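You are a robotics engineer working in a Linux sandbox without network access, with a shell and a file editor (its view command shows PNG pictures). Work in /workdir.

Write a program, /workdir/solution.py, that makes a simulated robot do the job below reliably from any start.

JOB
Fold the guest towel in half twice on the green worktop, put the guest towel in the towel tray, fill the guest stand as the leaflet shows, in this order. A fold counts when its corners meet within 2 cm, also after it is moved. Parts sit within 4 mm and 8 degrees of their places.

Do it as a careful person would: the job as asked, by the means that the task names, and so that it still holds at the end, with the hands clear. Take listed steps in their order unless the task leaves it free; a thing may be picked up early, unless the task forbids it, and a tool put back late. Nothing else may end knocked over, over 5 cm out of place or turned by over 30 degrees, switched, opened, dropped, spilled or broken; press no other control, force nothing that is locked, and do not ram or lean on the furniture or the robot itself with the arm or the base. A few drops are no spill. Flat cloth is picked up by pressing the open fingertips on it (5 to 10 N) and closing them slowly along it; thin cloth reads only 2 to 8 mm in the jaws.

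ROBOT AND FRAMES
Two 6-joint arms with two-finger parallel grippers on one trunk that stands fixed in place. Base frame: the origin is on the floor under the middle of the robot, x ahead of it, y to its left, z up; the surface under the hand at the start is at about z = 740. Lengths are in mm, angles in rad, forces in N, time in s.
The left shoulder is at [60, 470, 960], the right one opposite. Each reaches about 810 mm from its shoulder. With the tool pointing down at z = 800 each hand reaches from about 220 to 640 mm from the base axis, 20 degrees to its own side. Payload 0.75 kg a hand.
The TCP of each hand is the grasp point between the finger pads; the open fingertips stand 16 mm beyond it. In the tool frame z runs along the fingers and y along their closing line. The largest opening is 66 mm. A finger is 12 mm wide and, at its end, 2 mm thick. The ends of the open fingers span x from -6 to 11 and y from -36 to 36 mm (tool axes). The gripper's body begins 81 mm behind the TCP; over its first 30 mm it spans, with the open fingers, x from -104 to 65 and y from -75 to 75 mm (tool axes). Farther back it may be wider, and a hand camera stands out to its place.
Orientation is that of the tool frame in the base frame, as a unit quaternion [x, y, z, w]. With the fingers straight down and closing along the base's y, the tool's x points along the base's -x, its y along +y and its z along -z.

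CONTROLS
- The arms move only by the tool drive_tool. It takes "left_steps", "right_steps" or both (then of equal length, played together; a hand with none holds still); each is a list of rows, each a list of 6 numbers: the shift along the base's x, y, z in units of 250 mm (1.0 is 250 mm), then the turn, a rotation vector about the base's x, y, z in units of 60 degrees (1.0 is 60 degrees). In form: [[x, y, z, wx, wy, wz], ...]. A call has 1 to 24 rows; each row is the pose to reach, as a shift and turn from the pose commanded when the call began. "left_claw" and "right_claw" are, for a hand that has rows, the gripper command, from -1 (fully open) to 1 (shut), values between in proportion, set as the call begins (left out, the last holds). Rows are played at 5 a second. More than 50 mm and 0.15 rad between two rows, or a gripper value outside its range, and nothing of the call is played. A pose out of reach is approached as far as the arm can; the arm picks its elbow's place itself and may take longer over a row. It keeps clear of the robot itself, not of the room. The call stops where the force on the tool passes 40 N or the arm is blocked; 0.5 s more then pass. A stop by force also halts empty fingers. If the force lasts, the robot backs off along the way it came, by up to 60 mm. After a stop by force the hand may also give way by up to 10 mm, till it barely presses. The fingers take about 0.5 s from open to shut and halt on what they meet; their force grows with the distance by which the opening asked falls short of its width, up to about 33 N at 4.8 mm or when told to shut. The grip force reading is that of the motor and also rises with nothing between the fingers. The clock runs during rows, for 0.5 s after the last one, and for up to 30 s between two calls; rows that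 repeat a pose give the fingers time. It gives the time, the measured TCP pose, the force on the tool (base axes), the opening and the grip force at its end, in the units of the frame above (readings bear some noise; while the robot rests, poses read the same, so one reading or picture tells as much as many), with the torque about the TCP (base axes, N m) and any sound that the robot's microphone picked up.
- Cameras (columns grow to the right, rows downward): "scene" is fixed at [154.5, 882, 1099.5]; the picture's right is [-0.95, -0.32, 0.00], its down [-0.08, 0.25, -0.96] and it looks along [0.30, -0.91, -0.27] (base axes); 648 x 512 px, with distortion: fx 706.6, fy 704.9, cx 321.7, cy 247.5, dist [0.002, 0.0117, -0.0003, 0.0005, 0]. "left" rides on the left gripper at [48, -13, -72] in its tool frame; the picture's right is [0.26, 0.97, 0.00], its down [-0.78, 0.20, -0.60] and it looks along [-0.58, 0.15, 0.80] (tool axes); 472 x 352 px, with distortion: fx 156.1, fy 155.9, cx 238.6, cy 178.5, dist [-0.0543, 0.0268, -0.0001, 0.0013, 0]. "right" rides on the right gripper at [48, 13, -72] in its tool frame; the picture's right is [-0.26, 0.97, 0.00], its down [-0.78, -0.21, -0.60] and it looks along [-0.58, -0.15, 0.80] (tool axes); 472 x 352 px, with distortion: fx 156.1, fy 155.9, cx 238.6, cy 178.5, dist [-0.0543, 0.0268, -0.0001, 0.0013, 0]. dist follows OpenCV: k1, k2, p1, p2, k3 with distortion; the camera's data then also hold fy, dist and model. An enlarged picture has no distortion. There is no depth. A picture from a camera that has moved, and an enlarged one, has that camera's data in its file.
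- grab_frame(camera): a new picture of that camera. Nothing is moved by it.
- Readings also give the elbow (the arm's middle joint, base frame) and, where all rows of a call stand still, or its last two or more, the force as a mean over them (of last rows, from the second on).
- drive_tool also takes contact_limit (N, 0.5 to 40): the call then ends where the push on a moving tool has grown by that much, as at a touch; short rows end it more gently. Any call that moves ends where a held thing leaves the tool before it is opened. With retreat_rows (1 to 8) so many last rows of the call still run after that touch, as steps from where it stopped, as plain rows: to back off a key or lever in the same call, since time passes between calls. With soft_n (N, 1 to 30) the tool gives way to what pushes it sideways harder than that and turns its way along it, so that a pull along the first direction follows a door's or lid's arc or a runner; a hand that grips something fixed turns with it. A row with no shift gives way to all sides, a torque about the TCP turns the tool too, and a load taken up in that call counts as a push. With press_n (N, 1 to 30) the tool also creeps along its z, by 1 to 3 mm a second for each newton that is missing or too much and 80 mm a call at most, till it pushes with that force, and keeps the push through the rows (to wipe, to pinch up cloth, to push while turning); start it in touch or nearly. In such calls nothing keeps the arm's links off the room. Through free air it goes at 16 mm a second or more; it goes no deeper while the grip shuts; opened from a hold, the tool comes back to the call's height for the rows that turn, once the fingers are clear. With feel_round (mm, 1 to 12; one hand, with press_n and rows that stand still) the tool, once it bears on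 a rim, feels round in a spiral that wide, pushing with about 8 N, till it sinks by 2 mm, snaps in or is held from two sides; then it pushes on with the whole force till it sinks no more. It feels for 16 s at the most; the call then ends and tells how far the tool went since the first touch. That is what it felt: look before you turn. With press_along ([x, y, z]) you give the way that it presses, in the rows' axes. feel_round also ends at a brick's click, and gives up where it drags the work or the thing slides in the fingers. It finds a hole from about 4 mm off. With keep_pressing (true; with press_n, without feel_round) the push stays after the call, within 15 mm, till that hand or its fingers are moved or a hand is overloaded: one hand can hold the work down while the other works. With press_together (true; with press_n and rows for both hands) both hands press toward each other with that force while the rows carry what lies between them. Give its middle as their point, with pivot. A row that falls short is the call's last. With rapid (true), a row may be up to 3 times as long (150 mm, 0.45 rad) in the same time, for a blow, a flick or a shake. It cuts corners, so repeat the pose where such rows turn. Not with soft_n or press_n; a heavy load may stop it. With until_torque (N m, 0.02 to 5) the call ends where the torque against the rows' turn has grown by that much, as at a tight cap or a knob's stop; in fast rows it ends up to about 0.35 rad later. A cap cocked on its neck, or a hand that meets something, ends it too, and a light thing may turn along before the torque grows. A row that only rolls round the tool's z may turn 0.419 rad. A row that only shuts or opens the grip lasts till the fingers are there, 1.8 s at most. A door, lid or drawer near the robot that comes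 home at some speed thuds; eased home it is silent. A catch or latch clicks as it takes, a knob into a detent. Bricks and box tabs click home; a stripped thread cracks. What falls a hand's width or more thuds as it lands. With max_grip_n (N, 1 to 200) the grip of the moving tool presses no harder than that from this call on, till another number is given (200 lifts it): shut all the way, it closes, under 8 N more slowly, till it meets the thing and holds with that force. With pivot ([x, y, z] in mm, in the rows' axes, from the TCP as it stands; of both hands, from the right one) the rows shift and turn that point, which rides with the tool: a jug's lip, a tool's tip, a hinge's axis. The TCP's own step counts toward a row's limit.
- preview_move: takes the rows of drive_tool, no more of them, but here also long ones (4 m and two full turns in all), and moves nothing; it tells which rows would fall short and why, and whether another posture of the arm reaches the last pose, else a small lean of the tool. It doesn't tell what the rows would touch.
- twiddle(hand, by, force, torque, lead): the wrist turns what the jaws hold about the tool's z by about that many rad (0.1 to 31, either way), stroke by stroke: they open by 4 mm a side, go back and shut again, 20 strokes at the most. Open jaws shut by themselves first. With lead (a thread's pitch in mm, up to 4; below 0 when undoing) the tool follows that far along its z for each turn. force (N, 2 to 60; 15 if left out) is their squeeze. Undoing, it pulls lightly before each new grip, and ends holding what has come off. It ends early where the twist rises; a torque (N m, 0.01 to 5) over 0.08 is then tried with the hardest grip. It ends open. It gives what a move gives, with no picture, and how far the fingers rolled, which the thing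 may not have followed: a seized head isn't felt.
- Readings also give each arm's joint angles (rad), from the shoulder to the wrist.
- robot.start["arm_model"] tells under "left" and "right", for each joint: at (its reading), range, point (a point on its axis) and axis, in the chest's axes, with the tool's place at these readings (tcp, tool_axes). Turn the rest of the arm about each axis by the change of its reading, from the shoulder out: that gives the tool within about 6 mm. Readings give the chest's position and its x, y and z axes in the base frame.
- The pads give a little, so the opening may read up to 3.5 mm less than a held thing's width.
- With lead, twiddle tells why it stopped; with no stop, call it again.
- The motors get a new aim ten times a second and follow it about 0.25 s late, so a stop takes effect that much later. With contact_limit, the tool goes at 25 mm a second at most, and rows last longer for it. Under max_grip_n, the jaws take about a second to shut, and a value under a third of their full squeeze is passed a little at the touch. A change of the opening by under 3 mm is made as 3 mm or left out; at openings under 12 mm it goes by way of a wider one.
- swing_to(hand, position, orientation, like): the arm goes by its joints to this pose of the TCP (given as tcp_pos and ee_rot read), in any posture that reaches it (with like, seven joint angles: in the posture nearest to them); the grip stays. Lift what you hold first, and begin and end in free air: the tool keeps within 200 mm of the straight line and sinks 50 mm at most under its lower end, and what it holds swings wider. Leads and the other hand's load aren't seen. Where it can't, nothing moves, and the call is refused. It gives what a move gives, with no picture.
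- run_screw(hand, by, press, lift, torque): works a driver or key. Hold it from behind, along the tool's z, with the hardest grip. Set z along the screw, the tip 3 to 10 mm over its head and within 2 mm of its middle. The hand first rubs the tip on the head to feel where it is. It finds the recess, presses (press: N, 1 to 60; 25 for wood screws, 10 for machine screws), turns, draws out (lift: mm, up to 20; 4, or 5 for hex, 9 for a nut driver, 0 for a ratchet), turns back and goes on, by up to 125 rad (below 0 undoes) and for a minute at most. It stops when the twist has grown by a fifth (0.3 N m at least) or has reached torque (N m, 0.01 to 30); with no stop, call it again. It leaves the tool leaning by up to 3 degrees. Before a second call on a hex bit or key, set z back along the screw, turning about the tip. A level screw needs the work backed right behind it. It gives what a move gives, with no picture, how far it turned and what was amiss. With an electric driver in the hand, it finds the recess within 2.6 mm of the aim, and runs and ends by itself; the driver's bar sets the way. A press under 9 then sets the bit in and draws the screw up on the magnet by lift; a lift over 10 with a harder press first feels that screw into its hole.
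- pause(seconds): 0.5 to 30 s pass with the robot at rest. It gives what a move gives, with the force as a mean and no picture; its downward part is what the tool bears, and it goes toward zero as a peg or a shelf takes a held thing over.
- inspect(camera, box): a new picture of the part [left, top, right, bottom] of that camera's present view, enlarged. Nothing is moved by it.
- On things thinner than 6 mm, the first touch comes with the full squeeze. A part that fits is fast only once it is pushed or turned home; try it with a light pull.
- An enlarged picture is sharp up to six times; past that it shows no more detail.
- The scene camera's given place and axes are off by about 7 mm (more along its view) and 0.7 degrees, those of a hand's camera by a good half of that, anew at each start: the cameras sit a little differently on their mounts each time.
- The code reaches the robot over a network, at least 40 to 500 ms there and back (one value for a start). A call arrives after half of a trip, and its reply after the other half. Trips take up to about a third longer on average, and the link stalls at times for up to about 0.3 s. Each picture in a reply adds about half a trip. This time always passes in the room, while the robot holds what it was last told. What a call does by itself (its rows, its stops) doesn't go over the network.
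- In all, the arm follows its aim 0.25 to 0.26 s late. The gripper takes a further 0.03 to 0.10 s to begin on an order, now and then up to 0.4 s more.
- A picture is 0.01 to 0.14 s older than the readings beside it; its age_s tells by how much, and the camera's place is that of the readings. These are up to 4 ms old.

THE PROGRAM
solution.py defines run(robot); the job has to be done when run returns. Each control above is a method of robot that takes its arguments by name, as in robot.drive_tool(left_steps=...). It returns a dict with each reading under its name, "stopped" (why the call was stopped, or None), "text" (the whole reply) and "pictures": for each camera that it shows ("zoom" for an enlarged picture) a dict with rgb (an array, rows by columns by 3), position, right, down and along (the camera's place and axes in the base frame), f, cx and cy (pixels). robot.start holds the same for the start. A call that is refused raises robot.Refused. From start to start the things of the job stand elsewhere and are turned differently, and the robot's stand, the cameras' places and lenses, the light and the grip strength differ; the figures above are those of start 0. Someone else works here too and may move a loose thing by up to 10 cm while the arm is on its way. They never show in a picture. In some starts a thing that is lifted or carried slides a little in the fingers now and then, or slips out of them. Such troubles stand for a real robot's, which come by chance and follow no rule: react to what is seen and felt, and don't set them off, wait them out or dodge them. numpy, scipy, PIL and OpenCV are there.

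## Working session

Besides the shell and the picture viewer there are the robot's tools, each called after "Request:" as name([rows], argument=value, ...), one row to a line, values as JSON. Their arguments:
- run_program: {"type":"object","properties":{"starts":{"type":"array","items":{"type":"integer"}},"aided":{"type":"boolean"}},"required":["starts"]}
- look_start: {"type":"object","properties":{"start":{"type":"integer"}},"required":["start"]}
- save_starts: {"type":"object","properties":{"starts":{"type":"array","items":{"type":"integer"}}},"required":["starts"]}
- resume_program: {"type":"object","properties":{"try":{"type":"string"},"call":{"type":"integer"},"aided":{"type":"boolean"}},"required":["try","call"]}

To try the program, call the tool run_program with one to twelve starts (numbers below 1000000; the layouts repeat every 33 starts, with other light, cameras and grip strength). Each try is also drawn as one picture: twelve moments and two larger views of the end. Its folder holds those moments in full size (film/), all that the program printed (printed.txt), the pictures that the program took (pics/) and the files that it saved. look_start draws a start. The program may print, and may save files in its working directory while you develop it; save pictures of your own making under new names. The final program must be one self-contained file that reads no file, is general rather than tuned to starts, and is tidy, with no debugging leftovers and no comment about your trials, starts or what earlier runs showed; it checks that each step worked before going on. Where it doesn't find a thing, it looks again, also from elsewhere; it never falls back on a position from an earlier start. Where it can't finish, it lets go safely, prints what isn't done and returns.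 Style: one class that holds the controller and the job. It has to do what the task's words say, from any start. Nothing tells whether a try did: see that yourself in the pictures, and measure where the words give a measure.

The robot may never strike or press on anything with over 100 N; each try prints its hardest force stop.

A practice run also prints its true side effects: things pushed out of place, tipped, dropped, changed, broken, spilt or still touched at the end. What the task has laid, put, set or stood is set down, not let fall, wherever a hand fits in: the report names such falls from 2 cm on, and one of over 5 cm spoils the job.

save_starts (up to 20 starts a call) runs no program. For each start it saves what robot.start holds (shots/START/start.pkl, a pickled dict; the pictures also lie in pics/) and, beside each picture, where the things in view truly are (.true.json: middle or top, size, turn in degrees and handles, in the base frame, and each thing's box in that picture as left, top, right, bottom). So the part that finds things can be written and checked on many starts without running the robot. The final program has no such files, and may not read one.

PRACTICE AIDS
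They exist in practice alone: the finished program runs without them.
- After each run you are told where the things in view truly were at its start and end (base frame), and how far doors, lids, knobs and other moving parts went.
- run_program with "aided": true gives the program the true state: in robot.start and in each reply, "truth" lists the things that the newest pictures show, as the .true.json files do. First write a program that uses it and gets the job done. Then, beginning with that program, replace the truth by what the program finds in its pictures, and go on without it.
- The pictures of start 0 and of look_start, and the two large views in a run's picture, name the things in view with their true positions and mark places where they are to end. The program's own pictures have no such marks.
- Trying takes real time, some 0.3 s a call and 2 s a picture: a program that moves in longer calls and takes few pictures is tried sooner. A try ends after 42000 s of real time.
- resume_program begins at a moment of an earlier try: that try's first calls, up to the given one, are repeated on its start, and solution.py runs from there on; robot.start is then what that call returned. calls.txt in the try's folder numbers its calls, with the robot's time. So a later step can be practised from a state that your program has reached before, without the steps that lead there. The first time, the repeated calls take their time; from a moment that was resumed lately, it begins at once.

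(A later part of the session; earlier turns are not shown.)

```bash
cd /workdir; ls; ls dev src runs | head -100; cat src/00_head.py src/10_motion.py
```

```text
dev
pics
runs
shots
solution.py
src
start0
view
dev:
__pycache__
build.sh
c1.py
c2.py
e1.py
e2.py
e3.py
edges.pkl
h.py
job.py
kin.py
lay.py
lib0.py
m.py
mont.py
o.sh
pnp.py
r1.py
rp.py
s1.py
t1.py
t2.py
t3.py
t4.py
t5.py
t6.py
t7.py
tl.py
u.py
v1.py
v2.py
v3.py
v4.py
v5.py

runs:
003_start10
004_start19
005_start19
006_start0
006_start13
006_start24
007_start25
007_start31
007_start8
008_start0
008_start10
008_start13
008_start18
008_start2
008_start21
008_start26
008_start28
008_start3
008_start30
008_start32
008_start7
009_start0
009_start10
009_start26
009_start3
010_start2
010_start26
010_start3
010_start30
011_start14
011_start15
011_start23
011_start4
012_start12
012_start14
012_start15
012_start4
013_start12
013_start14
013_start15
013_start4
014_start12
014_start14
014_start15
014_start17
014_start23
014_start4
015_start12
015_start14
015_start15
015_start23
015_start4

src:
00_head.py
10_motion.py
20_vision.py
30_survey.py
40_cloth_vision.py
"""Folds the guest towel twice, lays it in the tray and fills the guest stand."""
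from types import SimpleNamespace as Bag

import cv2
import numpy as np
from scipy import ndimage
from scipy.spatial.transform import Rotation

HANDS = ("left", "right")
SIDES = {"left": 1, "right": -1}
UP = np.array([0.0, 0.0, 1.0])
TABLE = 740.0                  # height of the worktop
CLOTH = TABLE + 4.0            # height of the towel lying flat

# The arm
JOINTS = [0, 1, 3, 4, 5, 6]    # the readings that belong to real joints
HAND_LENGTH = 200.0            # wrist to TCP
ARM_REACH = 580.0              # shoulder to wrist, short of the stretched arm
TIP = 16.0                     # fingertips beyond the TCP
OPEN = 66.0
JOINT_PLAY = np.array([2.5, 18.0, 7.0, 5.0, 3.5, 3.0]) / 1000

# How far the readings may be from the truth. For an arm: joint offsets, sag of shoulder, elbow and wrist,
# shift and turn of the hand, shift of the base. For the scene camera: shift and turn.
ARM_DOUBT = np.r_[.012, .02, .03, .03, .05, .04, .015, .015, .03, 2.5, 1.5, 1.5, .007, .007, .007, 2, 2, 2]
SCENE_DOUBT = np.r_[6, 6, 6, .009, .009, .009]
CAMERA_SLOTS = {"left": np.arange(18), "right": np.arange(18, 36), "scene": np.arange(36, 42)}

# Colours, as stretches of (log red/green, log blue/green) measured from the worktop's green
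COLOURS = {
    "green": ((-.04, -.04), (.01, .01)), "pale": ((.14, .17), (.18, -.01)), "lime": ((-.02, -.24), (-.1, -.5)),
    "teal": ((-.35, .14), (-1.1, .14)), "blue": ((-.05, .45), (-.55, .78)), "purple": ((.32, .45), (.6, .85)),
    "red": ((.75, .04), (1.4, -.08)), "orange": ((.56, -.1), (.85, -.6)), "wood": ((.36, -.28), (.55, -.85)),
    "yellow": ((.28, -.6), (.42, -1.8)),
}
LABEL = {name: i for i, name in enumerate([*COLOURS, "dark", "hidden"])}

# The view from above: its corner, its cells and their size
MAP_CORNER, MAP_SHAPE, CELL = np.array([90.0, -900.0]), (400, 840), 2.0

# Where the left and the right hand look from: place, yaw and tilt
SURVEY = [
    (((410, 370, 980), 0.3, 0.45), ((370, -90, 990), 0.7, 0.35)),
    (((340, 90, 980), -0.7, 0.35), ((440, -400, 980), -0.2, 0.5)),
    (((320, 220, 970), -0.1, 0.0), ((320, -170, 970), 0.2, 0.0)),
]


def unit(v):
    v = np.asarray(v, float)
    return v / (np.linalg.norm(v, axis=-1, keepdims=True) + 1e-12)


def length(v):
    return np.linalg.norm(v, axis=-1)


def turn(rotvec):
    return cv2.Rodrigues(np.asarray(rotvec, float))[0]


def rotvec(matrix):
    return Rotation.from_matrix(matrix).as_rotvec()


def heading(angle):
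    return np.array([np.cos(angle), np.sin(angle), 0.0])


def bearing(v):
    return np.arctan2(v[1], v[0])


def wrap(angle, period=2 * np.pi):
    return (angle + period / 2) % period - period / 2


def at(xy, z):
    return np.array([xy[0], xy[1], z], float)


def tool_axes(yaw, tilt=0.0, toward=None):
    """Fingers down, camera facing `yaw`, then leaned by `tilt` toward a heading."""
    toward = yaw if toward is None else toward
    return turn(heading(toward - np.pi / 2) * tilt) @ turn(UP * yaw) @ np.diag([-1.0, 1.0, -1.0])


def ring(z, radius, half=(0, 0), middle=(0, 0)):
    """A level circle, or with `half` a rectangle with rounded corners."""
    angles = (np.arange(32) + 0.5) * np.pi / 16
    spokes = np.c_[np.cos(angles), np.sin(angles)]
    return np.c_[middle + spokes * radius + np.sign(spokes) * half, np.full(32, float(z))]


def solid(low, high, radius, half=(0, 0), top_radius=None):
    return np.vstack([ring(low, radius, half), ring(high, top_radius or radius, half)])


def project(view, points):
    seen = (points - view.pos) @ view.rot.T
    return seen[..., :2] / np.maximum(seen[..., 2:], 5.0) * view.focal + view.centre


def on_level(view, pixels, z):
    """Where the rays through these pixels meet the height z."""
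    flat = (np.asarray(pixels, float) - view.centre) / view.focal
    rays = np.concatenate([flat, np.ones_like(flat[..., :1])], -1) @ view.rot
    return view.pos + rays * (z - view.pos[2]) / np.minimum(rays[..., 2:], -1e-3)


def to_cells(points):
    return (np.asarray(points)[..., :2] - MAP_CORNER) / CELL


def from_cells(cells):
    return np.asarray(cells) * CELL + MAP_CORNER


def sample(image, pixels, smooth=False, outside=0):
    pixels = np.asarray(pixels, np.float32)
    return cv2.remap(image, pixels, None, cv2.INTER_LINEAR if smooth else cv2.INTER_NEAREST,
                     borderMode=cv2.BORDER_CONSTANT, borderValue=outside)


def paint(shape, outlines):
    """A mask of the convex hulls of these sets of (column, row) points."""
    mask = np.zeros(shape, np.uint8)
    for points in outlines:
        hull = cv2.convexHull(np.round(np.clip(points, -4000, 4000) * 8).astype(np.int32))
        cv2.fillConvexPoly(mask, hull, 1, shift=3)
    return mask > 0


def grow(mask, cells):
    return cv2.distanceTransform((~mask).astype(np.uint8), cv2.DIST_L2, 5) <= cells


def miniature(colour, *blends):
    return dict(colours=[colour], trim=["pale", "dark", *blends], pieces=[solid(1.4, 56, 12.7), solid(56, 74.1, 10.2)])


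# The stand's pockets, in its own frame (x to the right, y to the back), and the things on the worktop
POCKETS = [ring(20.4, 13.8, middle=(x, 39.3)) for x in (-78, -26, 26, 78)] + [
    ring(20.4, 25.1, middle=(-68, -27)), ring(20.4, 22.1, middle=(72, -27)), ring(20.4, 3, (14.4, 24.4), (4.3, -27))]
THINGS = {
    "stand": dict(colours=["wood"], pieces=[solid(0.4, 22, 0.5, (103.1, 62.1))], pockets=POCKETS, turns=True),
    "tray": dict(colours=["pale"], pieces=[solid(2.6, 25, 12, (90, 120), 15)], turns=True),
    "blue miniature": miniature("blue", "teal"), "yellow miniature": miniature("yellow", "wood"),
    "red miniature": miniature("red", "orange"), "purple miniature": miniature("purple"),
    "soap": dict(colours=["lime"], pieces=[solid(1, 27, 2, (13.3, 23.3))], turns=True),
    "tumbler": dict(colours=["pale", "dark"], pieces=[solid(0, 71.6, 23, top_radius=25.6)]),
    "cotton pot": dict(colours=["pale"], trim=["dark"], pieces=[solid(0, 41.7, 20.6, top_radius=21.2)]),
    "tumbler cover": dict(colours=["teal"], pieces=[solid(0, 13.2, 28.2, top_radius=28.6)]),
    "pot lid": dict(colours=["dark"], trim=["pale"], pieces=[solid(0, 13.1, 24.1)]),
}




class Job:
    def __init__(self, robot):
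        self.robot = robot
        self.state = robot.start
        self.arms = {hand: self.read_arm(hand) for hand in HANDS}
        self.things = {}
        for i, (name, form) in enumerate(THINGS.items()):
            form = {"trim": [], "pockets": [], "turns": False, **form}
            self.things[name] = Bag(name=name, slots=42 + 3 * i + np.arange(3), base=TABLE, known=False, loose=True,
                                    seen=None, **form)
        # One estimate for the errors of the readings and the places (x, y, turn) of the things
        doubt = np.r_[ARM_DOUBT, ARM_DOUBT, SCENE_DOUBT, np.ones(3 * len(THINGS))]
        self.estimate, self.spread = np.zeros(len(doubt)), np.diag(doubt ** 2)
        self.green = {}

    # ------------------------------------------------------------------ kinematics

    def read_arm(self, hand):
        model = self.robot.start["arm_model"][hand]
        chest = np.array(self.robot.start["chest position"])
        points = np.array(model["point"])[JOINTS] + chest
        return Bag(zero=np.array(model["at"])[JOINTS], points=points, shoulder=points[1],
                   axes=unit(np.array(model["axis"])[JOINTS]), limits=np.array(model["range"])[JOINTS],
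                   tcp=np.array(model["tcp"]) + chest, tool=turn(rotvec(np.array(model["tool_axes"]).T)),
                   lag=np.zeros(6), mount=np.zeros(3), looked_from=None)

    def chain(self, hand, q):
        """Pose of the TCP at these joint angles, and its Jacobian."""
        arm = self.arms[hand]
        rot, shift = np.eye(3), np.zeros(3)
        axes, points = np.empty((6, 3)), np.empty((6, 3))
        for i in range(6):
            axes[i], points[i] = rot @ arm.axes[i], rot @ arm.points[i] + shift
            rot = rot @ turn(arm.axes[i] * (q[i] - arm.zero[i]))
            shift = points[i] - rot @ arm.points[i]
        tcp = rot @ arm.tcp + shift
        return tcp, rot @ arm.tool, np.vstack([np.cross(axes, tcp - points).T, axes.T])

    def solve(self, hand, pos, rot, q, chain):
        q = np.array(q, float)
        for _ in range(25):
            p, r, jac = chain(hand, q)
            scale = np.array([1, 1, 1, 200, 200, 200.0])
            miss = np.r_[pos - p, rotvec(rot @ r.T)] * scale
            if length(miss) < 0.02:
                break
            jac = jac * scale[:, None]
            step = np.linalg.solve(jac.T @ jac + 25 * np.eye(6), jac.T @ miss)
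            q += step * min(1.0, 0.3 / np.abs(step).max())
            q[2] = max(q[2], 0.5)
        return q

    def joints(self, hand):
        """The joint readings, sharpened with the finer reading of the TCP."""
        rot = Rotation.from_quat(self.state[hand + "_ee_rot"]).as_matrix()
        q = np.array(self.state[hand + "_joint angles"])[JOINTS]
        p, r, jac = self.chain(hand, q)
        miss = np.array(self.state[hand + "_tcp_pos"]) - p
        return q + jac[:3].T @ np.linalg.solve(jac[:3] @ jac[:3].T + 400 * np.eye(3), miss)

    @staticmethod
    def error_model(rot, jac):
        """The shift and turn of the hand for each of the arm's errors."""
        hinges = jac[:, [1, 2, 4]]
        load = (hinges[2] - 100 * np.cross(hinges[3:].T, rot[:, 2])[:, 2]) / [400, 300, 100]
        return np.hstack([jac, hinges * load, np.kron(np.eye(2), rot), np.eye(6)[:, :3]])

    def true_chain(self, hand, q):
        pos, rot, jac = self.chain(hand, q)
        error = self.error_model(rot, jac) @ self.estimate[CAMERA_SLOTS[hand]]
        return pos + error[:3], turn(error[3:]) @ rot, jac

    def pose(self, hand):
        return self.true_chain(hand, self.joints(hand))[:2]

    def width(self, hand):
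        return self.state[hand + "_gripper_width"]

    def stretch(self, hand, pos, rot):
        return length(pos - HAND_LENGTH * rot[:, 2] - self.arms[hand].shoulder)

    def outward(self, hand, pos):
        return bearing(pos[:2] - self.arms[hand].shoulder[:2])

    def least_tilt(self, hand, points, yaw, toward=None, most=1.5):
        """The smallest lean with which the hand reaches all these points, or None."""
        for tilt in np.arange(0, most + 0.01, 0.04):
            if self.stretch(hand, np.atleast_2d(points), tool_axes(yaw, tilt, toward)).max() <= ARM_REACH:
                return tilt
        return None

    # ------------------------------------------------------------------ motion

    def call(self, control, **arguments):
        reply = getattr(self.robot, control)(**arguments)
        if "clock" in reply:
            self.state = reply
        return reply

    def plan_rows(self, paths, pace):
        """Poses along the waypoints, as many for each hand, at most `pace` mm apart."""
        here = {hand: self.pose(hand) for hand in paths}
        rows = {hand: [] for hand in paths}
        for stage in zip(*paths.values()):
            legs = {}
            for hand, (pos, rot) in zip(paths, stage):
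                rot = here[hand][1] if rot is None else rot
                legs[hand] = (*here[hand], pos - here[hand][0], rotvec(rot @ here[hand][1].T))
                here[hand] = (pos, rot)
            count = max(max(length(leg[2]) / pace, length(leg[3]) / 0.11) for leg in legs.values())
            count = max(1, int(np.ceil(count - 0.05)))
            for hand, (pos, rot, shift, spin) in legs.items():
                rows[hand] += [(pos + shift * k / count, turn(spin * k / count) @ rot) for k in range(1, count + 1)]
        return rows

    def commands(self, hand, poses):
        """Rows for these poses, each joint led by the slack that its friction eats."""
        arm = self.arms[hand]
        q = turned_at = self.joints(hand)
        lag = arm.lag.copy()
        base_pos, base_rot, _ = self.chain(hand, q + lag)
        rows, lags = [], []
        for pos, rot in poses:
            q = self.solve(hand, pos, rot, q, self.true_chain)
            play = JOINT_PLAY.copy()
            play[1] *= 0.3 + 0.7 * length((pos - 140 * rot[:, 2] - arm.shoulder)[:2]) / 480
            moved = np.abs(q - turned_at) > 0.0012
            lag = np.where(moved, np.sign(q - turned_at) * play, lag)
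            turned_at = np.where(moved, q, turned_at)
            p, r, _ = self.chain(hand, q + lag)
            rows.append(np.r_[(p - base_pos) / 250, rotvec(r @ base_rot.T) / np.radians(60)])
            lags.append(lag)
        return np.array(rows), lags

    def follow(self, paths, pace=30.0, hold=0, grip=None, **options):
        """Moves one or both hands through true poses. Returns why it stopped early, or None."""
        poses = self.plan_rows(paths, pace)
        poses = {hand: rows + rows[-1:] * hold for hand, rows in poses.items()}
        while True:
            planned = {hand: self.commands(hand, rows[:20]) for hand, rows in poses.items()}
            steps = np.stack([np.vstack([np.zeros(6), rows]) for rows, _ in planned.values()])
            gaps = np.diff(steps, axis=1)
            parts = np.ceil(np.maximum(length(gaps[..., :3]) * 250 / 48, length(gaps[..., 3:]) * np.radians(60) / 0.14)
                            .max(0) + 1e-6).astype(int)
            used = max(1, int((np.cumsum(parts) <= 24).sum()))
            arguments = dict(options)
            for hand, rows in zip(planned, steps):
                rows = [rows[i] + (rows[i + 1] - rows[i]) * (k + 1) / parts[i] for i in range(used) for k in range(parts[i])]
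                arguments[hand + "_steps"] = np.round(rows[:24], 5).tolist()
                if grip and hand in grip:
                    arguments[hand + "_claw"] = float(np.clip(1 - 2 * grip[hand] / OPEN, -1, 1))
            stopped = self.call("drive_tool", **arguments)["stopped"]
            for hand in planned:
                self.arms[hand].lag = np.zeros(6) if stopped else planned[hand][1][used - 1]
            poses = {hand: rows[used:] for hand, rows in poses.items()}
            if stopped or not poses[hand]:
                return stopped

    def move(self, hand, *waypoints, rot=None, grip=None, **options):
        return self.follow({hand: [(np.array(p, float), rot) for p in waypoints]},
                           grip=None if grip is None else {hand: grip}, **options)

    def settle(self, goals, within=1.0, tries=4):
        """Corrects until the hands rest at these poses."""
        for _ in range(tries):
            off = {hand: [goal] for hand, goal in goals.items()
                   if length(goal[0] - self.pose(hand)[0]) > within
                   or length(rotvec(goal[1] @ self.pose(hand)[1].T)) > 0.015 * within}
            if not off:
                return
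            self.follow(off, hold=1)

    def stay(self, hands, rows=2, grip=None, **options):
        """A call whose rows stand still: for the fingers, or for pressing."""
        for hand in hands:
            options[hand + "_steps"] = [[0.0] * 6] * rows
            if grip is not None:
                options[hand + "_claw"] = float(np.clip(1 - 2 * grip / OPEN, -1, 1))
        return self.call("drive_tool", **options)
```

```bash
cd /workdir; cat src/20_vision.py src/30_survey.py src/40_cloth_vision.py
```

```text
    # ------------------------------------------------------------------ pictures

    def picture(self, camera, box=None):
        if box is None:
            return self.develop(camera, self.call("grab_frame", camera=camera)["pictures"][camera])
        return self.develop(camera, self.call("inspect", camera=camera, box=[int(v) for v in box])["pictures"]["zoom"])

    def develop(self, camera, picture):
        """A picture without distortion, its colours named, with what places its camera."""
        focal = np.array([picture["f"], picture.get("fy", picture["f"])])
        view = Bag(camera=camera, focal=focal, centre=np.array([picture["cx"], picture["cy"]]), jitter=np.zeros(6),
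                   told_pos=np.array(picture["position"], float), fitted={},
                   told_rot=turn(rotvec(np.array([picture[axis] for axis in ("right", "down", "along")]))))
        rgb = picture["rgb"].astype(np.float32)
        if "dist" in picture:
            matrix = np.array([[focal[0], 0, view.centre[0]], [0, focal[1], view.centre[1]], [0, 0, 1]])
            rgb = cv2.undistort(rgb, matrix, np.array(picture["dist"], float))
        light = np.log(cv2.GaussianBlur(rgb, (0, 0), 0.8) + 3)
        tone = np.dstack([light[..., 0] - light[..., 1], light[..., 2] - light[..., 1], light.mean(2)])
        green = self.worktop_green(view, tone)
        view.tone = tone - green
        view.labels = self.name_colours(view.tone)
        red, mid, blue = np.exp(light - np.r_[green[0], 0, green[1]] - green[2]).astype(np.float32).transpose(2, 0, 1)
        view.mix = np.dstack([red - mid, blue - mid, (red + mid + blue) / 3])
        view.lever = np.zeros((6, len(self.estimate)))
        if camera in HANDS:
            view.joints = self.joints(camera)
            view.pivot, view.tool, jac = self.chain(camera, view.joints)
            view.told_pos += view.tool @ self.arms[camera].mount
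            view.lever[:, CAMERA_SLOTS[camera]] = self.error_model(view.tool, jac)
        else:
            view.pivot = view.told_pos
            view.lever[:, CAMERA_SLOTS[camera]] = np.eye(6)
        return self.aim(view)

    def aim(self, view, estimate=None):
        error = view.lever @ (self.estimate if estimate is None else estimate) + view.jitter
        spin = turn(error[3:])
        view.rot, view.pos = view.told_rot @ spin.T, view.pivot + error[:3] + spin @ (view.told_pos - view.pivot)
        return view

    def worktop_green(self, view, tone):
        """The worktop's tone in this picture. At first it is the commonest one in front of the robot."""
        if view.camera not in self.green:
            told = Bag(pos=view.told_pos, rot=view.told_rot, focal=view.focal, centre=view.centre)
            grid = np.stack(np.meshgrid(np.arange(300, 620, 12.0), np.arange(-400, 400, 12.0), TABLE), -1)[:, :, 0]
            tones = sample(tone, project(told, grid)).reshape(-1, 3)
            tones = tones[tones[:, 2] > 3.9]
            self.green[view.camera] = tones[(length(tones[:, None, :2] - tones[:, :2]) < 0.04).sum(1).argmax()]
        tones, green = tone[::3, ::3].reshape(-1, 3), self.green[view.camera]
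        for reach in (0.7, 0.5, 0.5):
            alike = (np.abs(tones - green) < (0.05, 0.05, reach)).all(1)
            if alike.mean() > 0.04:
                green = np.median(tones[alike], 0)
        return green

    @staticmethod
    def name_colours(tone):
        hue = tone[..., :2]
        gaps = []
        for first, last in np.array(list(COLOURS.values()), np.float32):
            along = np.clip((hue - first) @ (last - first) / ((last - first) ** 2).sum(), 0, 1)
            gaps.append(((hue - first - along[..., None] * (last - first)) ** 2).sum(-1))
        labels = np.argmin(gaps, 0).astype(np.uint8)
        limit = np.select([labels == LABEL["pale"], labels == LABEL["green"]], [-0.42, -0.95], -1.5)
        dark = tone[..., 2] < limit
        labels[dark] = LABEL["dark"]
        patches, _ = ndimage.label(cv2.morphologyEx(dark.astype(np.uint8), cv2.MORPH_OPEN, np.ones((4, 4))))
        rim = np.unique(np.r_[patches[1], patches[-2], patches[:, 1], patches[:, -2]])
        labels[grow(np.isin(patches, rim[rim > 0]), 1.5)] = LABEL["hidden"]
        return labels

    @staticmethod
    def from_above(view, z=TABLE):
        """The picture's colour labels on the map, as if all lay at height z."""
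        ground = np.c_[view.rot[:, :2] * CELL, view.rot @ (at(MAP_CORNER, z) - view.pos)]
        seen = np.indices(MAP_SHAPE).transpose(1, 2, 0) @ ground[:, :2].T + ground[:, 2]
        pixels = seen[..., :2] / np.maximum(seen[..., 2:], 1e-3) * view.focal + view.centre
        return sample(view.labels, np.clip(pixels, -9, 9000), outside=LABEL["hidden"])

    def find_mount(self, hand, sightings):
        """Where the hand's camera really sits, from the fingertips' corners at several openings."""
        rays, offsets = [], []
        for view, opening in sightings:
            rot, pos = view.told_rot @ view.tool, (view.told_pos - view.pivot) @ view.tool
            told = Bag(rot=rot, pos=pos, focal=view.focal, centre=view.centre)
            rows, columns = np.nonzero(grow(view.labels == LABEL["hidden"], 3) & (view.tone[..., 2] < -0.75))
            pixels = np.c_[columns, rows]
            for side in (-1, 1):
                corner = np.array([6.0, side * (opening / 2 + 0.3), TIP])
                outward = np.array([-0.6 * side, -0.8])
                near = pixels[length(pixels - project(told, corner)) < 0.11 * view.focal[0]]
                if len(near):
                    pixel = near[np.argmax(near @ outward)] + 0.5 * outward
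                    ray = unit(np.r_[(pixel - view.centre) / view.focal, 1.0] @ rot)
                    rays.append(np.eye(3) - np.outer(ray, ray))
                    offsets.append(rays[-1] @ (corner - pos))
        shift, trust = np.zeros(3), np.ones(len(rays))
        for scale in (4, 2, 1, 0.7, 0.7):
            shift = np.linalg.solve(np.tensordot(trust, rays, 1) + 0.003 * np.eye(3), trust @ offsets)
            trust = 1 / (1 + (length(rays @ shift - offsets) / scale) ** 2) ** 2
        self.arms[hand].mount += shift
        for view, _ in sightings:
            view.told_pos += view.tool @ shift
        return trust.sum() > 0.55 * 2 * len(sightings)

    # ------------------------------------------------------------------ finding things

    def place_of(self, thing, estimate=None):
        x, y, yaw = (self.estimate if estimate is None else estimate)[thing.slots]
        return np.array([x, y, thing.base]), turn(UP * yaw)

    def match(self, view, above, thing, guess, yaws):
        """Slides the thing's outline over the map near a guess. Returns its best score and place."""
        def worth(*values):
            table = np.full(len(LABEL), values[0], np.float32)
            for names, value in zip((thing.trim, thing.colours, ["green"], ["hidden"]), values[1:]):
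                table[[LABEL[name] for name in names]] = value
            return table

        best = (-1.0, None)
        for yaw in yaws:
            shadows = [to_cells(on_level(view, project(view, at(guess, thing.base) + piece @ turn(UP * yaw).T), TABLE))
                       for piece in thing.pieces]
            low = np.vstack(shadows).min(0).astype(int) - 6
            size = np.vstack(shadows).max(0).astype(int) + 7 - low
            if size.max() > 260:
                break
            inside = paint(size, [(shadow - low)[:, ::-1] for shadow in shadows])
            around = grow(inside, 5) & ~grow(inside, 1)
            slack = 8 + size.max() // 5
            window = sample(above, (np.indices(size + 2 * slack).T + low - slack)[..., ::-1], outside=LABEL["hidden"]).T
            scores = sum(cv2.matchTemplate(table[window], (mask * share / mask.sum()).astype(np.float32), cv2.TM_CCORR)
                         for table, mask, share in ((worth(-0.3, 0.5, 1, -1, 0), inside, 0.65),
                                                    (worth(0, -0.1, -1, 1, 0), around, 0.35)))
            cell = np.array(np.unravel_index(scores.argmax(), scores.shape))
            if scores.max() > best[0]:
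                shrink = 1 - (thing.base + thing.pieces[-1][-1, 2] / 2 - TABLE) / (view.pos[2] - TABLE)
                best = (scores.max(), np.r_[guess[:2] + (cell - slack) * CELL * shrink, yaw])
        return best

    def spot(self, view, above, thing):
        """The best match of a thing among the patches of its colour."""
        mask = np.isin(above, [LABEL[name] for name in thing.colours]).astype(np.uint8)
        mask = cv2.morphologyEx(mask, cv2.MORPH_OPEN, np.ones((3, 3)))
        count, _, stats, middles = cv2.connectedComponentsWithStats(mask)
        points = np.vstack(thing.pieces)
        width, depth, height = np.ptp(points, axis=0)
        best = (-1.0, None)
        for area, middle in zip(stats[1:, 4] * CELL ** 2, from_cells(middles[1:, ::-1])):
            rise = (thing.base + height / 2 - TABLE) / (view.pos[2] - TABLE)
            slope = length(middle - view.pos[:2]) / (view.pos[2] - TABLE)
            expected = (width * depth + width * height * slope) / (1 - rise) ** 2
            if rise > 0.7 or slope > 3.5 or not 0.15 < area / expected < 2.5:
                continue
            guess = middle + (view.pos[:2] - middle) * rise
            found = self.match(view, above, thing, guess, np.arange(-np.pi, 0, 0.2) if thing.turns else [0.0])
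            if found[0] > 0.3:
                yaws = found[1][2] + np.arange(-0.12, 0.13, 0.04) if thing.turns else [0.0]
                best = max(best, self.match(view, above, thing, found[1], yaws), key=lambda pair: pair[0])
        return best

    def edges(self, view, thing, pos, rot, reach, cover=None):
        """Searches across the thing's outline for its edges in the picture.

        Returns the outline's points in the thing's frame, their normals in the picture, the pixels of their
        edges, which of them are rims of pockets, and the share of the visible outline that was found.
        """
        hulls = [project(view, pos + piece @ rot.T) for piece in thing.pieces]
        points, normals, pocket = [], [], []
        for i, piece in enumerate(thing.pieces + thing.pockets):
            pixels = project(view, pos + piece @ rot.T)
            order = cv2.convexHull(pixels.astype(np.float32), returnPoints=False)[:, 0]
            order = np.r_[order, order[0]]
            sides = np.diff(pixels[order], axis=0)
            way = np.r_[0, np.cumsum(length(sides) + 1e-9)]
            stops = np.linspace(0, way[-1], int(np.clip(way[-1] / 3, 12, 40 if i else 90)), endpoint=False)
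            local = np.stack([np.interp(stops, way, column) for column in piece[order].T], 1)
            outward = unit(sides[np.searchsorted(way, stops, "right") - 1] @ [[0, -1], [1, 0]])
            if i < len(hulls) > 1:
                beside = project(view, pos + local @ rot.T) + outward
                clear = ~sample(paint(view.labels.shape, hulls[:i] + hulls[i + 1:]).astype(np.uint8), beside[None])[0]\
                    .astype(bool)
                local, outward = local[clear], outward[clear]
            points.append(local), normals.append(outward), pocket.append(np.full(len(local), i >= len(hulls)))
        points, normals, pocket = np.vstack(points), np.vstack(normals), np.concatenate(pocket)
        pixels = project(view, pos + points @ rot.T)
        steps = np.arange(-reach - 3, reach + 3.1, 0.5)
        lines = pixels[:, None] + steps[:, None] * normals[:, None]
        mix, labels = sample(view.mix, lines, True), sample(view.labels, lines, outside=LABEL["hidden"])
        blocked = labels == LABEL["hidden"]
        if cover is not None:
            blocked |= sample(cover.astype(np.uint8), lines) > 0
        own = np.isin(labels, [LABEL[name] for name in thing.colours + thing.trim])
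        change = (mix[:, 8:-4] - mix[:, 4:-8]) / (mix[..., 2].mean(1) + 0.05)[:, None, None]
        strength = np.where(pocket[:, None], 0.6 * change[..., 2], length(change * [1, 1, 0.35]))
        free = ~(blocked[:, :-12] | blocked[:, 6:-6] | blocked[:, 12:])
        fitting = own[:, 1:-11] & (own[:, 11:-1] == pocket[:, None]) & free
        peaks = (strength == ndimage.maximum_filter1d(strength, 3, axis=1)) & fitting
        peaks[:, [0, -1]] = False
        best = (strength * peaks * (1 - 0.5 * (steps[6:-6] / reach) ** 2)).argmax(1).clip(1, len(steps) - 14)
        before, peak, after = (strength[np.arange(len(best)), best + k] for k in (-1, 0, 1))
        found = peaks[np.arange(len(best)), best] & (peak > 0.045)
        offset = steps[6:-6][best] + 0.25 * (after - before) / np.maximum(2 * peak - before - after, 1e-6)
        return Bag(points=points[found], normals=normals[found], pocket=pocket[found],
                   pixels=(pixels + offset[:, None] * normals)[found],
                   share=found.sum() / max(free[:, len(steps) // 2 - 6].sum(), 1), count=len(found))

    @staticmethod
    def edge_misses(view, edges, pos, rot):
        """How far the edges lie outside the outline in mm, and how that falls as its points shift."""
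        points = pos + edges.points @ rot.T
        seen = (points - view.pos) @ view.rot.T
        scale = np.maximum(seen[:, 2], 5.0) / view.focal[0]
        misses = ((edges.pixels - project(view, points)) * edges.normals).sum(1) * scale
        slopes = np.c_[edges.normals, -(edges.normals * seen[:, :2]).sum(1) / np.maximum(seen[:, 2], 5.0)] @ view.rot
        return points, misses, slopes, np.hypot(0.35 * scale, 0.25)

    def study(self, view, search=()):
        """Fits the things' outlines in a picture, and so corrects their places and the camera's."""
        above = self.from_above(self.aim(view))
        size = len(self.estimate)
        prior = np.r_[self.estimate, np.zeros(6)]
        spread = np.zeros((size + 6, size + 6))
        spread[:size, :size] = self.spread
        spread[size:, size:] = np.diag(np.square([.3, .3, .3, .001, .001, .001])) * (view.camera in HANDS or 0.01)
        if view.camera in HANDS:
            arm, joints = self.arms[view.camera], CAMERA_SLOTS[view.camera][:6]
            if arm.looked_from is not None:
                spread[joints, joints] += 0.003 ** 2 * min(length(view.joints - arm.looked_from), 1.5)
            arm.looked_from = view.joints
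        spotted = self.spot_all(view, above, search)
        for name, place in spotted.items():
            thing = self.things[name]
            if not thing.known:
                prior[thing.slots] = place
                spread[thing.slots], spread[:, thing.slots] = 0, 0
                spread[thing.slots, thing.slots] = 50 ** 2, 50 ** 2, 0.3 ** 2
            elif thing.turns:
                place[2] = prior[thing.slots[2]] + wrap(place[2] - prior[thing.slots[2]], np.pi)
        things = [thing for thing in self.things.values() if thing.name in spotted or thing.known]
        state, jumps = prior.copy(), {name: 20.0 for name in spotted}
        for stage, reach in enumerate((3.5, 3.0, 2.0, 1.5)):
            places = {thing.name: self.place_of(thing, state) for thing in things}
            if stage == 0:
                places.update({name: (at(p, self.things[name].base), turn(UP * p[2])) for name, p in spotted.items()})
            found = self.all_edges(view, [t for t in things if stage > 1 or t.name in spotted], places, reach)
            for k in range(6 if stage == 0 else 3):
                state, after = self.adjust(view, found, state, prior, spread, jumps, 0 if stage + k < 4 else 1)
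        self.estimate, self.spread = state[:size], after[:size, :size]
        for name, edges in found.items():
            view.fitted[name] = edges
            if edges.fit > 0.5 and len(edges.points) > 0.25 * edges.count:
                self.things[name].known, self.things[name].seen = True, self.state["clock"]
        return view

    def spot_all(self, view, above, names):
        spotted = {}
        matches = {name: self.spot(view, above, self.things[name]) for name in names}
        for name, (score, place) in sorted(matches.items(), key=lambda item: -item[1][0]):
            thing = self.things[name]
            near = thing.known and place is not None and length(place[:2] - self.estimate[thing.slots[:2]]) < 45
            if score > (0.5 if near else 0.75 if thing.known else 0.66) and all(length(place[:2] - p[:2]) > 22 for p in spotted.values()):
                spotted[name] = place
        return spotted

    def all_edges(self, view, things, places, reach):
        shadows = {name: [project(view, pos + piece @ rot.T) for piece in self.things[name].pieces]
                   for name, (pos, rot) in places.items() if (pos - view.pos) @ view.rot[2] > 60}
        found = {}
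        for thing in things:
            if thing.name in shadows:
                pos, rot = places[thing.name]
                cover = paint(view.labels.shape, [shadow for name in shadows for shadow in shadows[name]
                                                  if name not in (thing.name, "stand", "tray")])
                pixel = view.focal[0] / length(pos - view.pos)
                edges = self.edges(view, thing, pos, rot, np.ceil(reach * np.clip(1.6 * pixel, 1, 3)), cover)
                if len(edges.points) >= 8 and edges.share > 0.4:
                    found[thing.name] = edges
        return found

    def adjust(self, view, found, state, prior, spread, jumps, strict):
        """One Gauss-Newton step. A thing that disagrees with the rest is taken to have been moved."""
        size = len(self.estimate)
        spread, lever = spread.copy(), np.c_[view.lever, np.eye(6)]
        information, pull = np.zeros_like(spread), np.zeros(size + 6)
        for name, edges in found.items():
            thing = self.things[name]
            pos, rot = self.place_of(thing, state)
            points, misses, slopes, noise = self.edge_misses(view, edges, pos, rot)
            rows = -np.c_[slopes, np.cross(points - view.pivot - lever[:3] @ state, slopes)] @ lever
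            rows[:, thing.slots] = np.c_[slopes[:, :2], np.cross(points - pos, slopes)[:, 2] * thing.turns]
            swell = np.c_[edges.pocket, ~edges.pocket] * noise[:, None]
            weights = min(1.0, (60 if thing.pockets else 14) / len(misses)) / noise ** 2
            if strict:
                close = 1 / (1 + ((misses - np.median(misses)) / noise / 2) ** 2) ** 2
                edges.fit, edges.misses = edges.share * (close > 0.25).mean(), misses
                weights = weights * close
            weights = np.diag(weights) - (weights[:, None] * swell) @ np.linalg.solve(
                swell.T @ (weights[:, None] * swell) + np.eye(2) / 2, swell.T * weights)
            information += rows.T @ weights @ rows
            pull += rows.T @ weights @ (misses + rows @ (state - prior))
            spread[thing.slots, thing.slots] += jumps.setdefault(name, 2.0) ** 2 * np.array([1, 1, 4e-4])
        gain = np.linalg.inv(np.eye(size + 6) + information @ spread)
        force = gain @ pull
        for name in found:
            jumps[name] = max(0.3 * jumps[name] ** 2 * length(force[self.things[name].slots] * [1, 1, 0.02]), 0.05)
        state = prior + spread @ force
        view.jitter = state[size:]
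        self.aim(view, state[:size])
        after = spread @ gain
        return state, (after + after.T) / 2

    # ------------------------------------------------------------------ looking round

    def look_from(self, poses, search=THINGS):
        self.follow({hand: [(np.array(pos, float), tool_axes(*angles))] for hand, (pos, *angles) in poses.items()},
                    pace=45, hold=2, grip=dict.fromkeys(poses, OPEN))
        return [self.study(self.picture(hand), search) for hand in poses]

    def calibrate_fingers(self):
        first = [self.develop(camera, picture) for camera, picture in self.robot.start["pictures"].items()]
        for attempt in range(3):
            sightings = {hand: [] for hand in HANDS}
            for opening in (OPEN, 16):
                if abs(self.width("left") - opening) > 3:
                    self.stay(HANDS, 2, grip=opening)
                for hand in HANDS:
                    x, y = next(view.centre for view in first if view.camera == hand)
                    sightings[hand].append((self.picture(hand, (x - 82, y - 68, x + 76, y + 50)), self.width(hand)))
            if all([self.find_mount(hand, sightings[hand]) for hand in HANDS]):
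                return
            self.follow({hand: [(self.pose(hand)[0] + [35, 0, 10], None)] for hand in HANDS}, hold=2)

    def survey(self):
        """Looks over the worktop from several sides, which also calibrates the arms."""
        self.calibrate_fingers()
        self.follow({hand: [(np.array([250, 420 * side, 1020.0]), tool_axes(0, 0.1))] for hand, side in SIDES.items()},
                    pace=45, hold=2, grip=dict.fromkeys(HANDS, OPEN))
        views = [self.study(self.picture(camera), THINGS) for camera in ("scene", *HANDS)]
        for left, right in SURVEY:
            views += self.look_from({"left": left, "right": right})
        return views

    # ------------------------------------------------------------------ seeing the towel

    def towel_outline(self, view, z=CLOTH):
        """The towel's outline at height z, anticlockwise in 2 mm steps, and where it is seen against something else."""
        mask = np.isin(view.labels, [LABEL[name] for name in ("orange", "red", "wood")])
        for thing in self.things.values():
            if thing.known and set(thing.colours) & {"red", "wood", "yellow"}:
                pos, rot = self.place_of(thing)
                if (pos - view.pos) @ view.rot[2] > 60:
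                    mask &= ~grow(paint(mask.shape, [project(view, pos + piece @ rot.T) for piece in thing.pieces]), 2)
        cells = np.indices(MAP_SHAPE).transpose(1, 2, 0)
        seen = (np.dstack([from_cells(cells), np.full(MAP_SHAPE, z)]) - view.pos) @ view.rot.T
        pixels = np.clip(seen[..., :2] / np.maximum(seen[..., 2:], 1e-3) * view.focal + view.centre, -9, 9000)
        labels = sample(view.labels, pixels, outside=LABEL["hidden"])
        cover = sample(cv2.GaussianBlur(mask.astype(np.float32), (0, 0), 0.7), pixels, True)
        patches, count = ndimage.label(cv2.morphologyEx((cover > 0.5).astype(np.uint8), cv2.MORPH_OPEN, np.ones((2, 2))))
        near = length(from_cells(cells) - view.pos[:2]) < 2.2 * (view.pos[2] - z)
        worth = ndimage.sum(near & (labels == LABEL["orange"]), patches, np.arange(count + 1)) * (np.arange(count + 1) > 0)
        if worth.max() * CELL ** 2 < 2500:
            return None
        patch = grow(patches == worth.argmax(), 2)
        fine = cv2.resize(cover * patch, None, fx=2, fy=2) > 0.5
        contours = cv2.findContours(fine.astype(np.uint8), cv2.RETR_EXTERNAL, cv2.CHAIN_APPROX_NONE)[0]
        points = from_cells(max(contours, key=len)[:, 0, ::-1] / 2 - 0.25)
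        points = ndimage.gaussian_filter1d(points, 1.0, axis=0, mode="wrap")
        points = np.vstack([points, points[0]])
        way = np.r_[0, np.cumsum(length(np.diff(points, axis=0)))]
        points = np.stack([np.interp(np.arange(0, way[-1], 2.0), way, column) for column in points.T], 1)
        hidden = grow(np.isin(labels, [LABEL["hidden"], LABEL["dark"]]), 3.5)
        clear = sample(hidden.astype(np.uint8), to_cells(points)[None, :, ::-1], outside=1)[0] == 0
        return Bag(points=points, clear=clear, mask=(cover > 0.5) & patch, hidden=hidden,
                   shade=sample(view.tone[..., 2].astype(np.float32), pixels, True))

    @staticmethod
    def flat_corners(outline):
        """The outline's right-angled corners, best first. A low `flaw` means straight edges and even shade."""
        points, count = outline.points, len(outline.points)
        ahead, behind = (unit(np.roll(points, -k, 0) - points) for k in (14, -14))
        sharpness = (ahead * behind).sum(1) - 9 * (ahead[:, 0] * behind[:, 1] < ahead[:, 1] * behind[:, 0])
        corners = []
        for i in np.nonzero((sharpness == ndimage.maximum_filter1d(sharpness, 21, mode="wrap")) & (sharpness > -0.5))[0]:
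            lines, bends, runs = [], [], []
            for side in (1, -1):
                index = (i + side * np.arange(3, 60)) % count
                index = index[:np.argmin(np.r_[outline.clear[index], False])]
                if len(index) < 12:
                    break
                near = points[index[:20]]
                way = np.linalg.svd(near - near.mean(0))[2][0]
                way = way * np.sign(way @ (near[-1] - near[0]))
                off = np.abs((points[index] - near.mean(0)) @ [-way[1], way[0]])
                lines.append((near.mean(0), way)), bends.append(np.sqrt(np.mean(off[:20] ** 2)))
                runs.append(6 + 2 * np.argmin(np.r_[off < 2 + 0.1 * np.arange(len(off)), False]))
            if len(lines) < 2:
                continue
            (a, u), (b, v) = lines
            skew = abs(np.arcsin(np.clip(u @ v, -1, 1)))
            if skew > 0.6:
                continue
            tip = a + u * np.linalg.solve(np.c_[u, -v], b - a)[0]
            grid = np.stack(np.meshgrid(np.arange(5, 56, 2.0), np.arange(5, 56, 2.0)), -1).reshape(-1, 2)
            grid = grid[length(grid) < 62]
            cells = to_cells(tip + grid @ np.array([u, v]))[None, :, ::-1]
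            free = sample(outline.hidden.astype(np.uint8), cells)[0] == 0
            shade = sample(cv2.GaussianBlur(outline.shade, (0, 0), 1.0), cells, True)[0][free]
            uneven = np.std(shade) if free.mean() > 0.5 else 0.1
            flaw = skew / 0.12 + max(bends) / 0.8 + uneven / 0.025 + length(tip - points[i]) / 4
            corners.append(Bag(tip=at(tip, TABLE), edges=np.array([at(u, 0), at(v, 0)]), inward=unit(at(u + v, 0)),
                               runs=runs, flaw=flaw, parts=(skew, max(bends), uneven, length(tip - points[i]))))
        return sorted(corners, key=lambda corner: corner.flaw)
```

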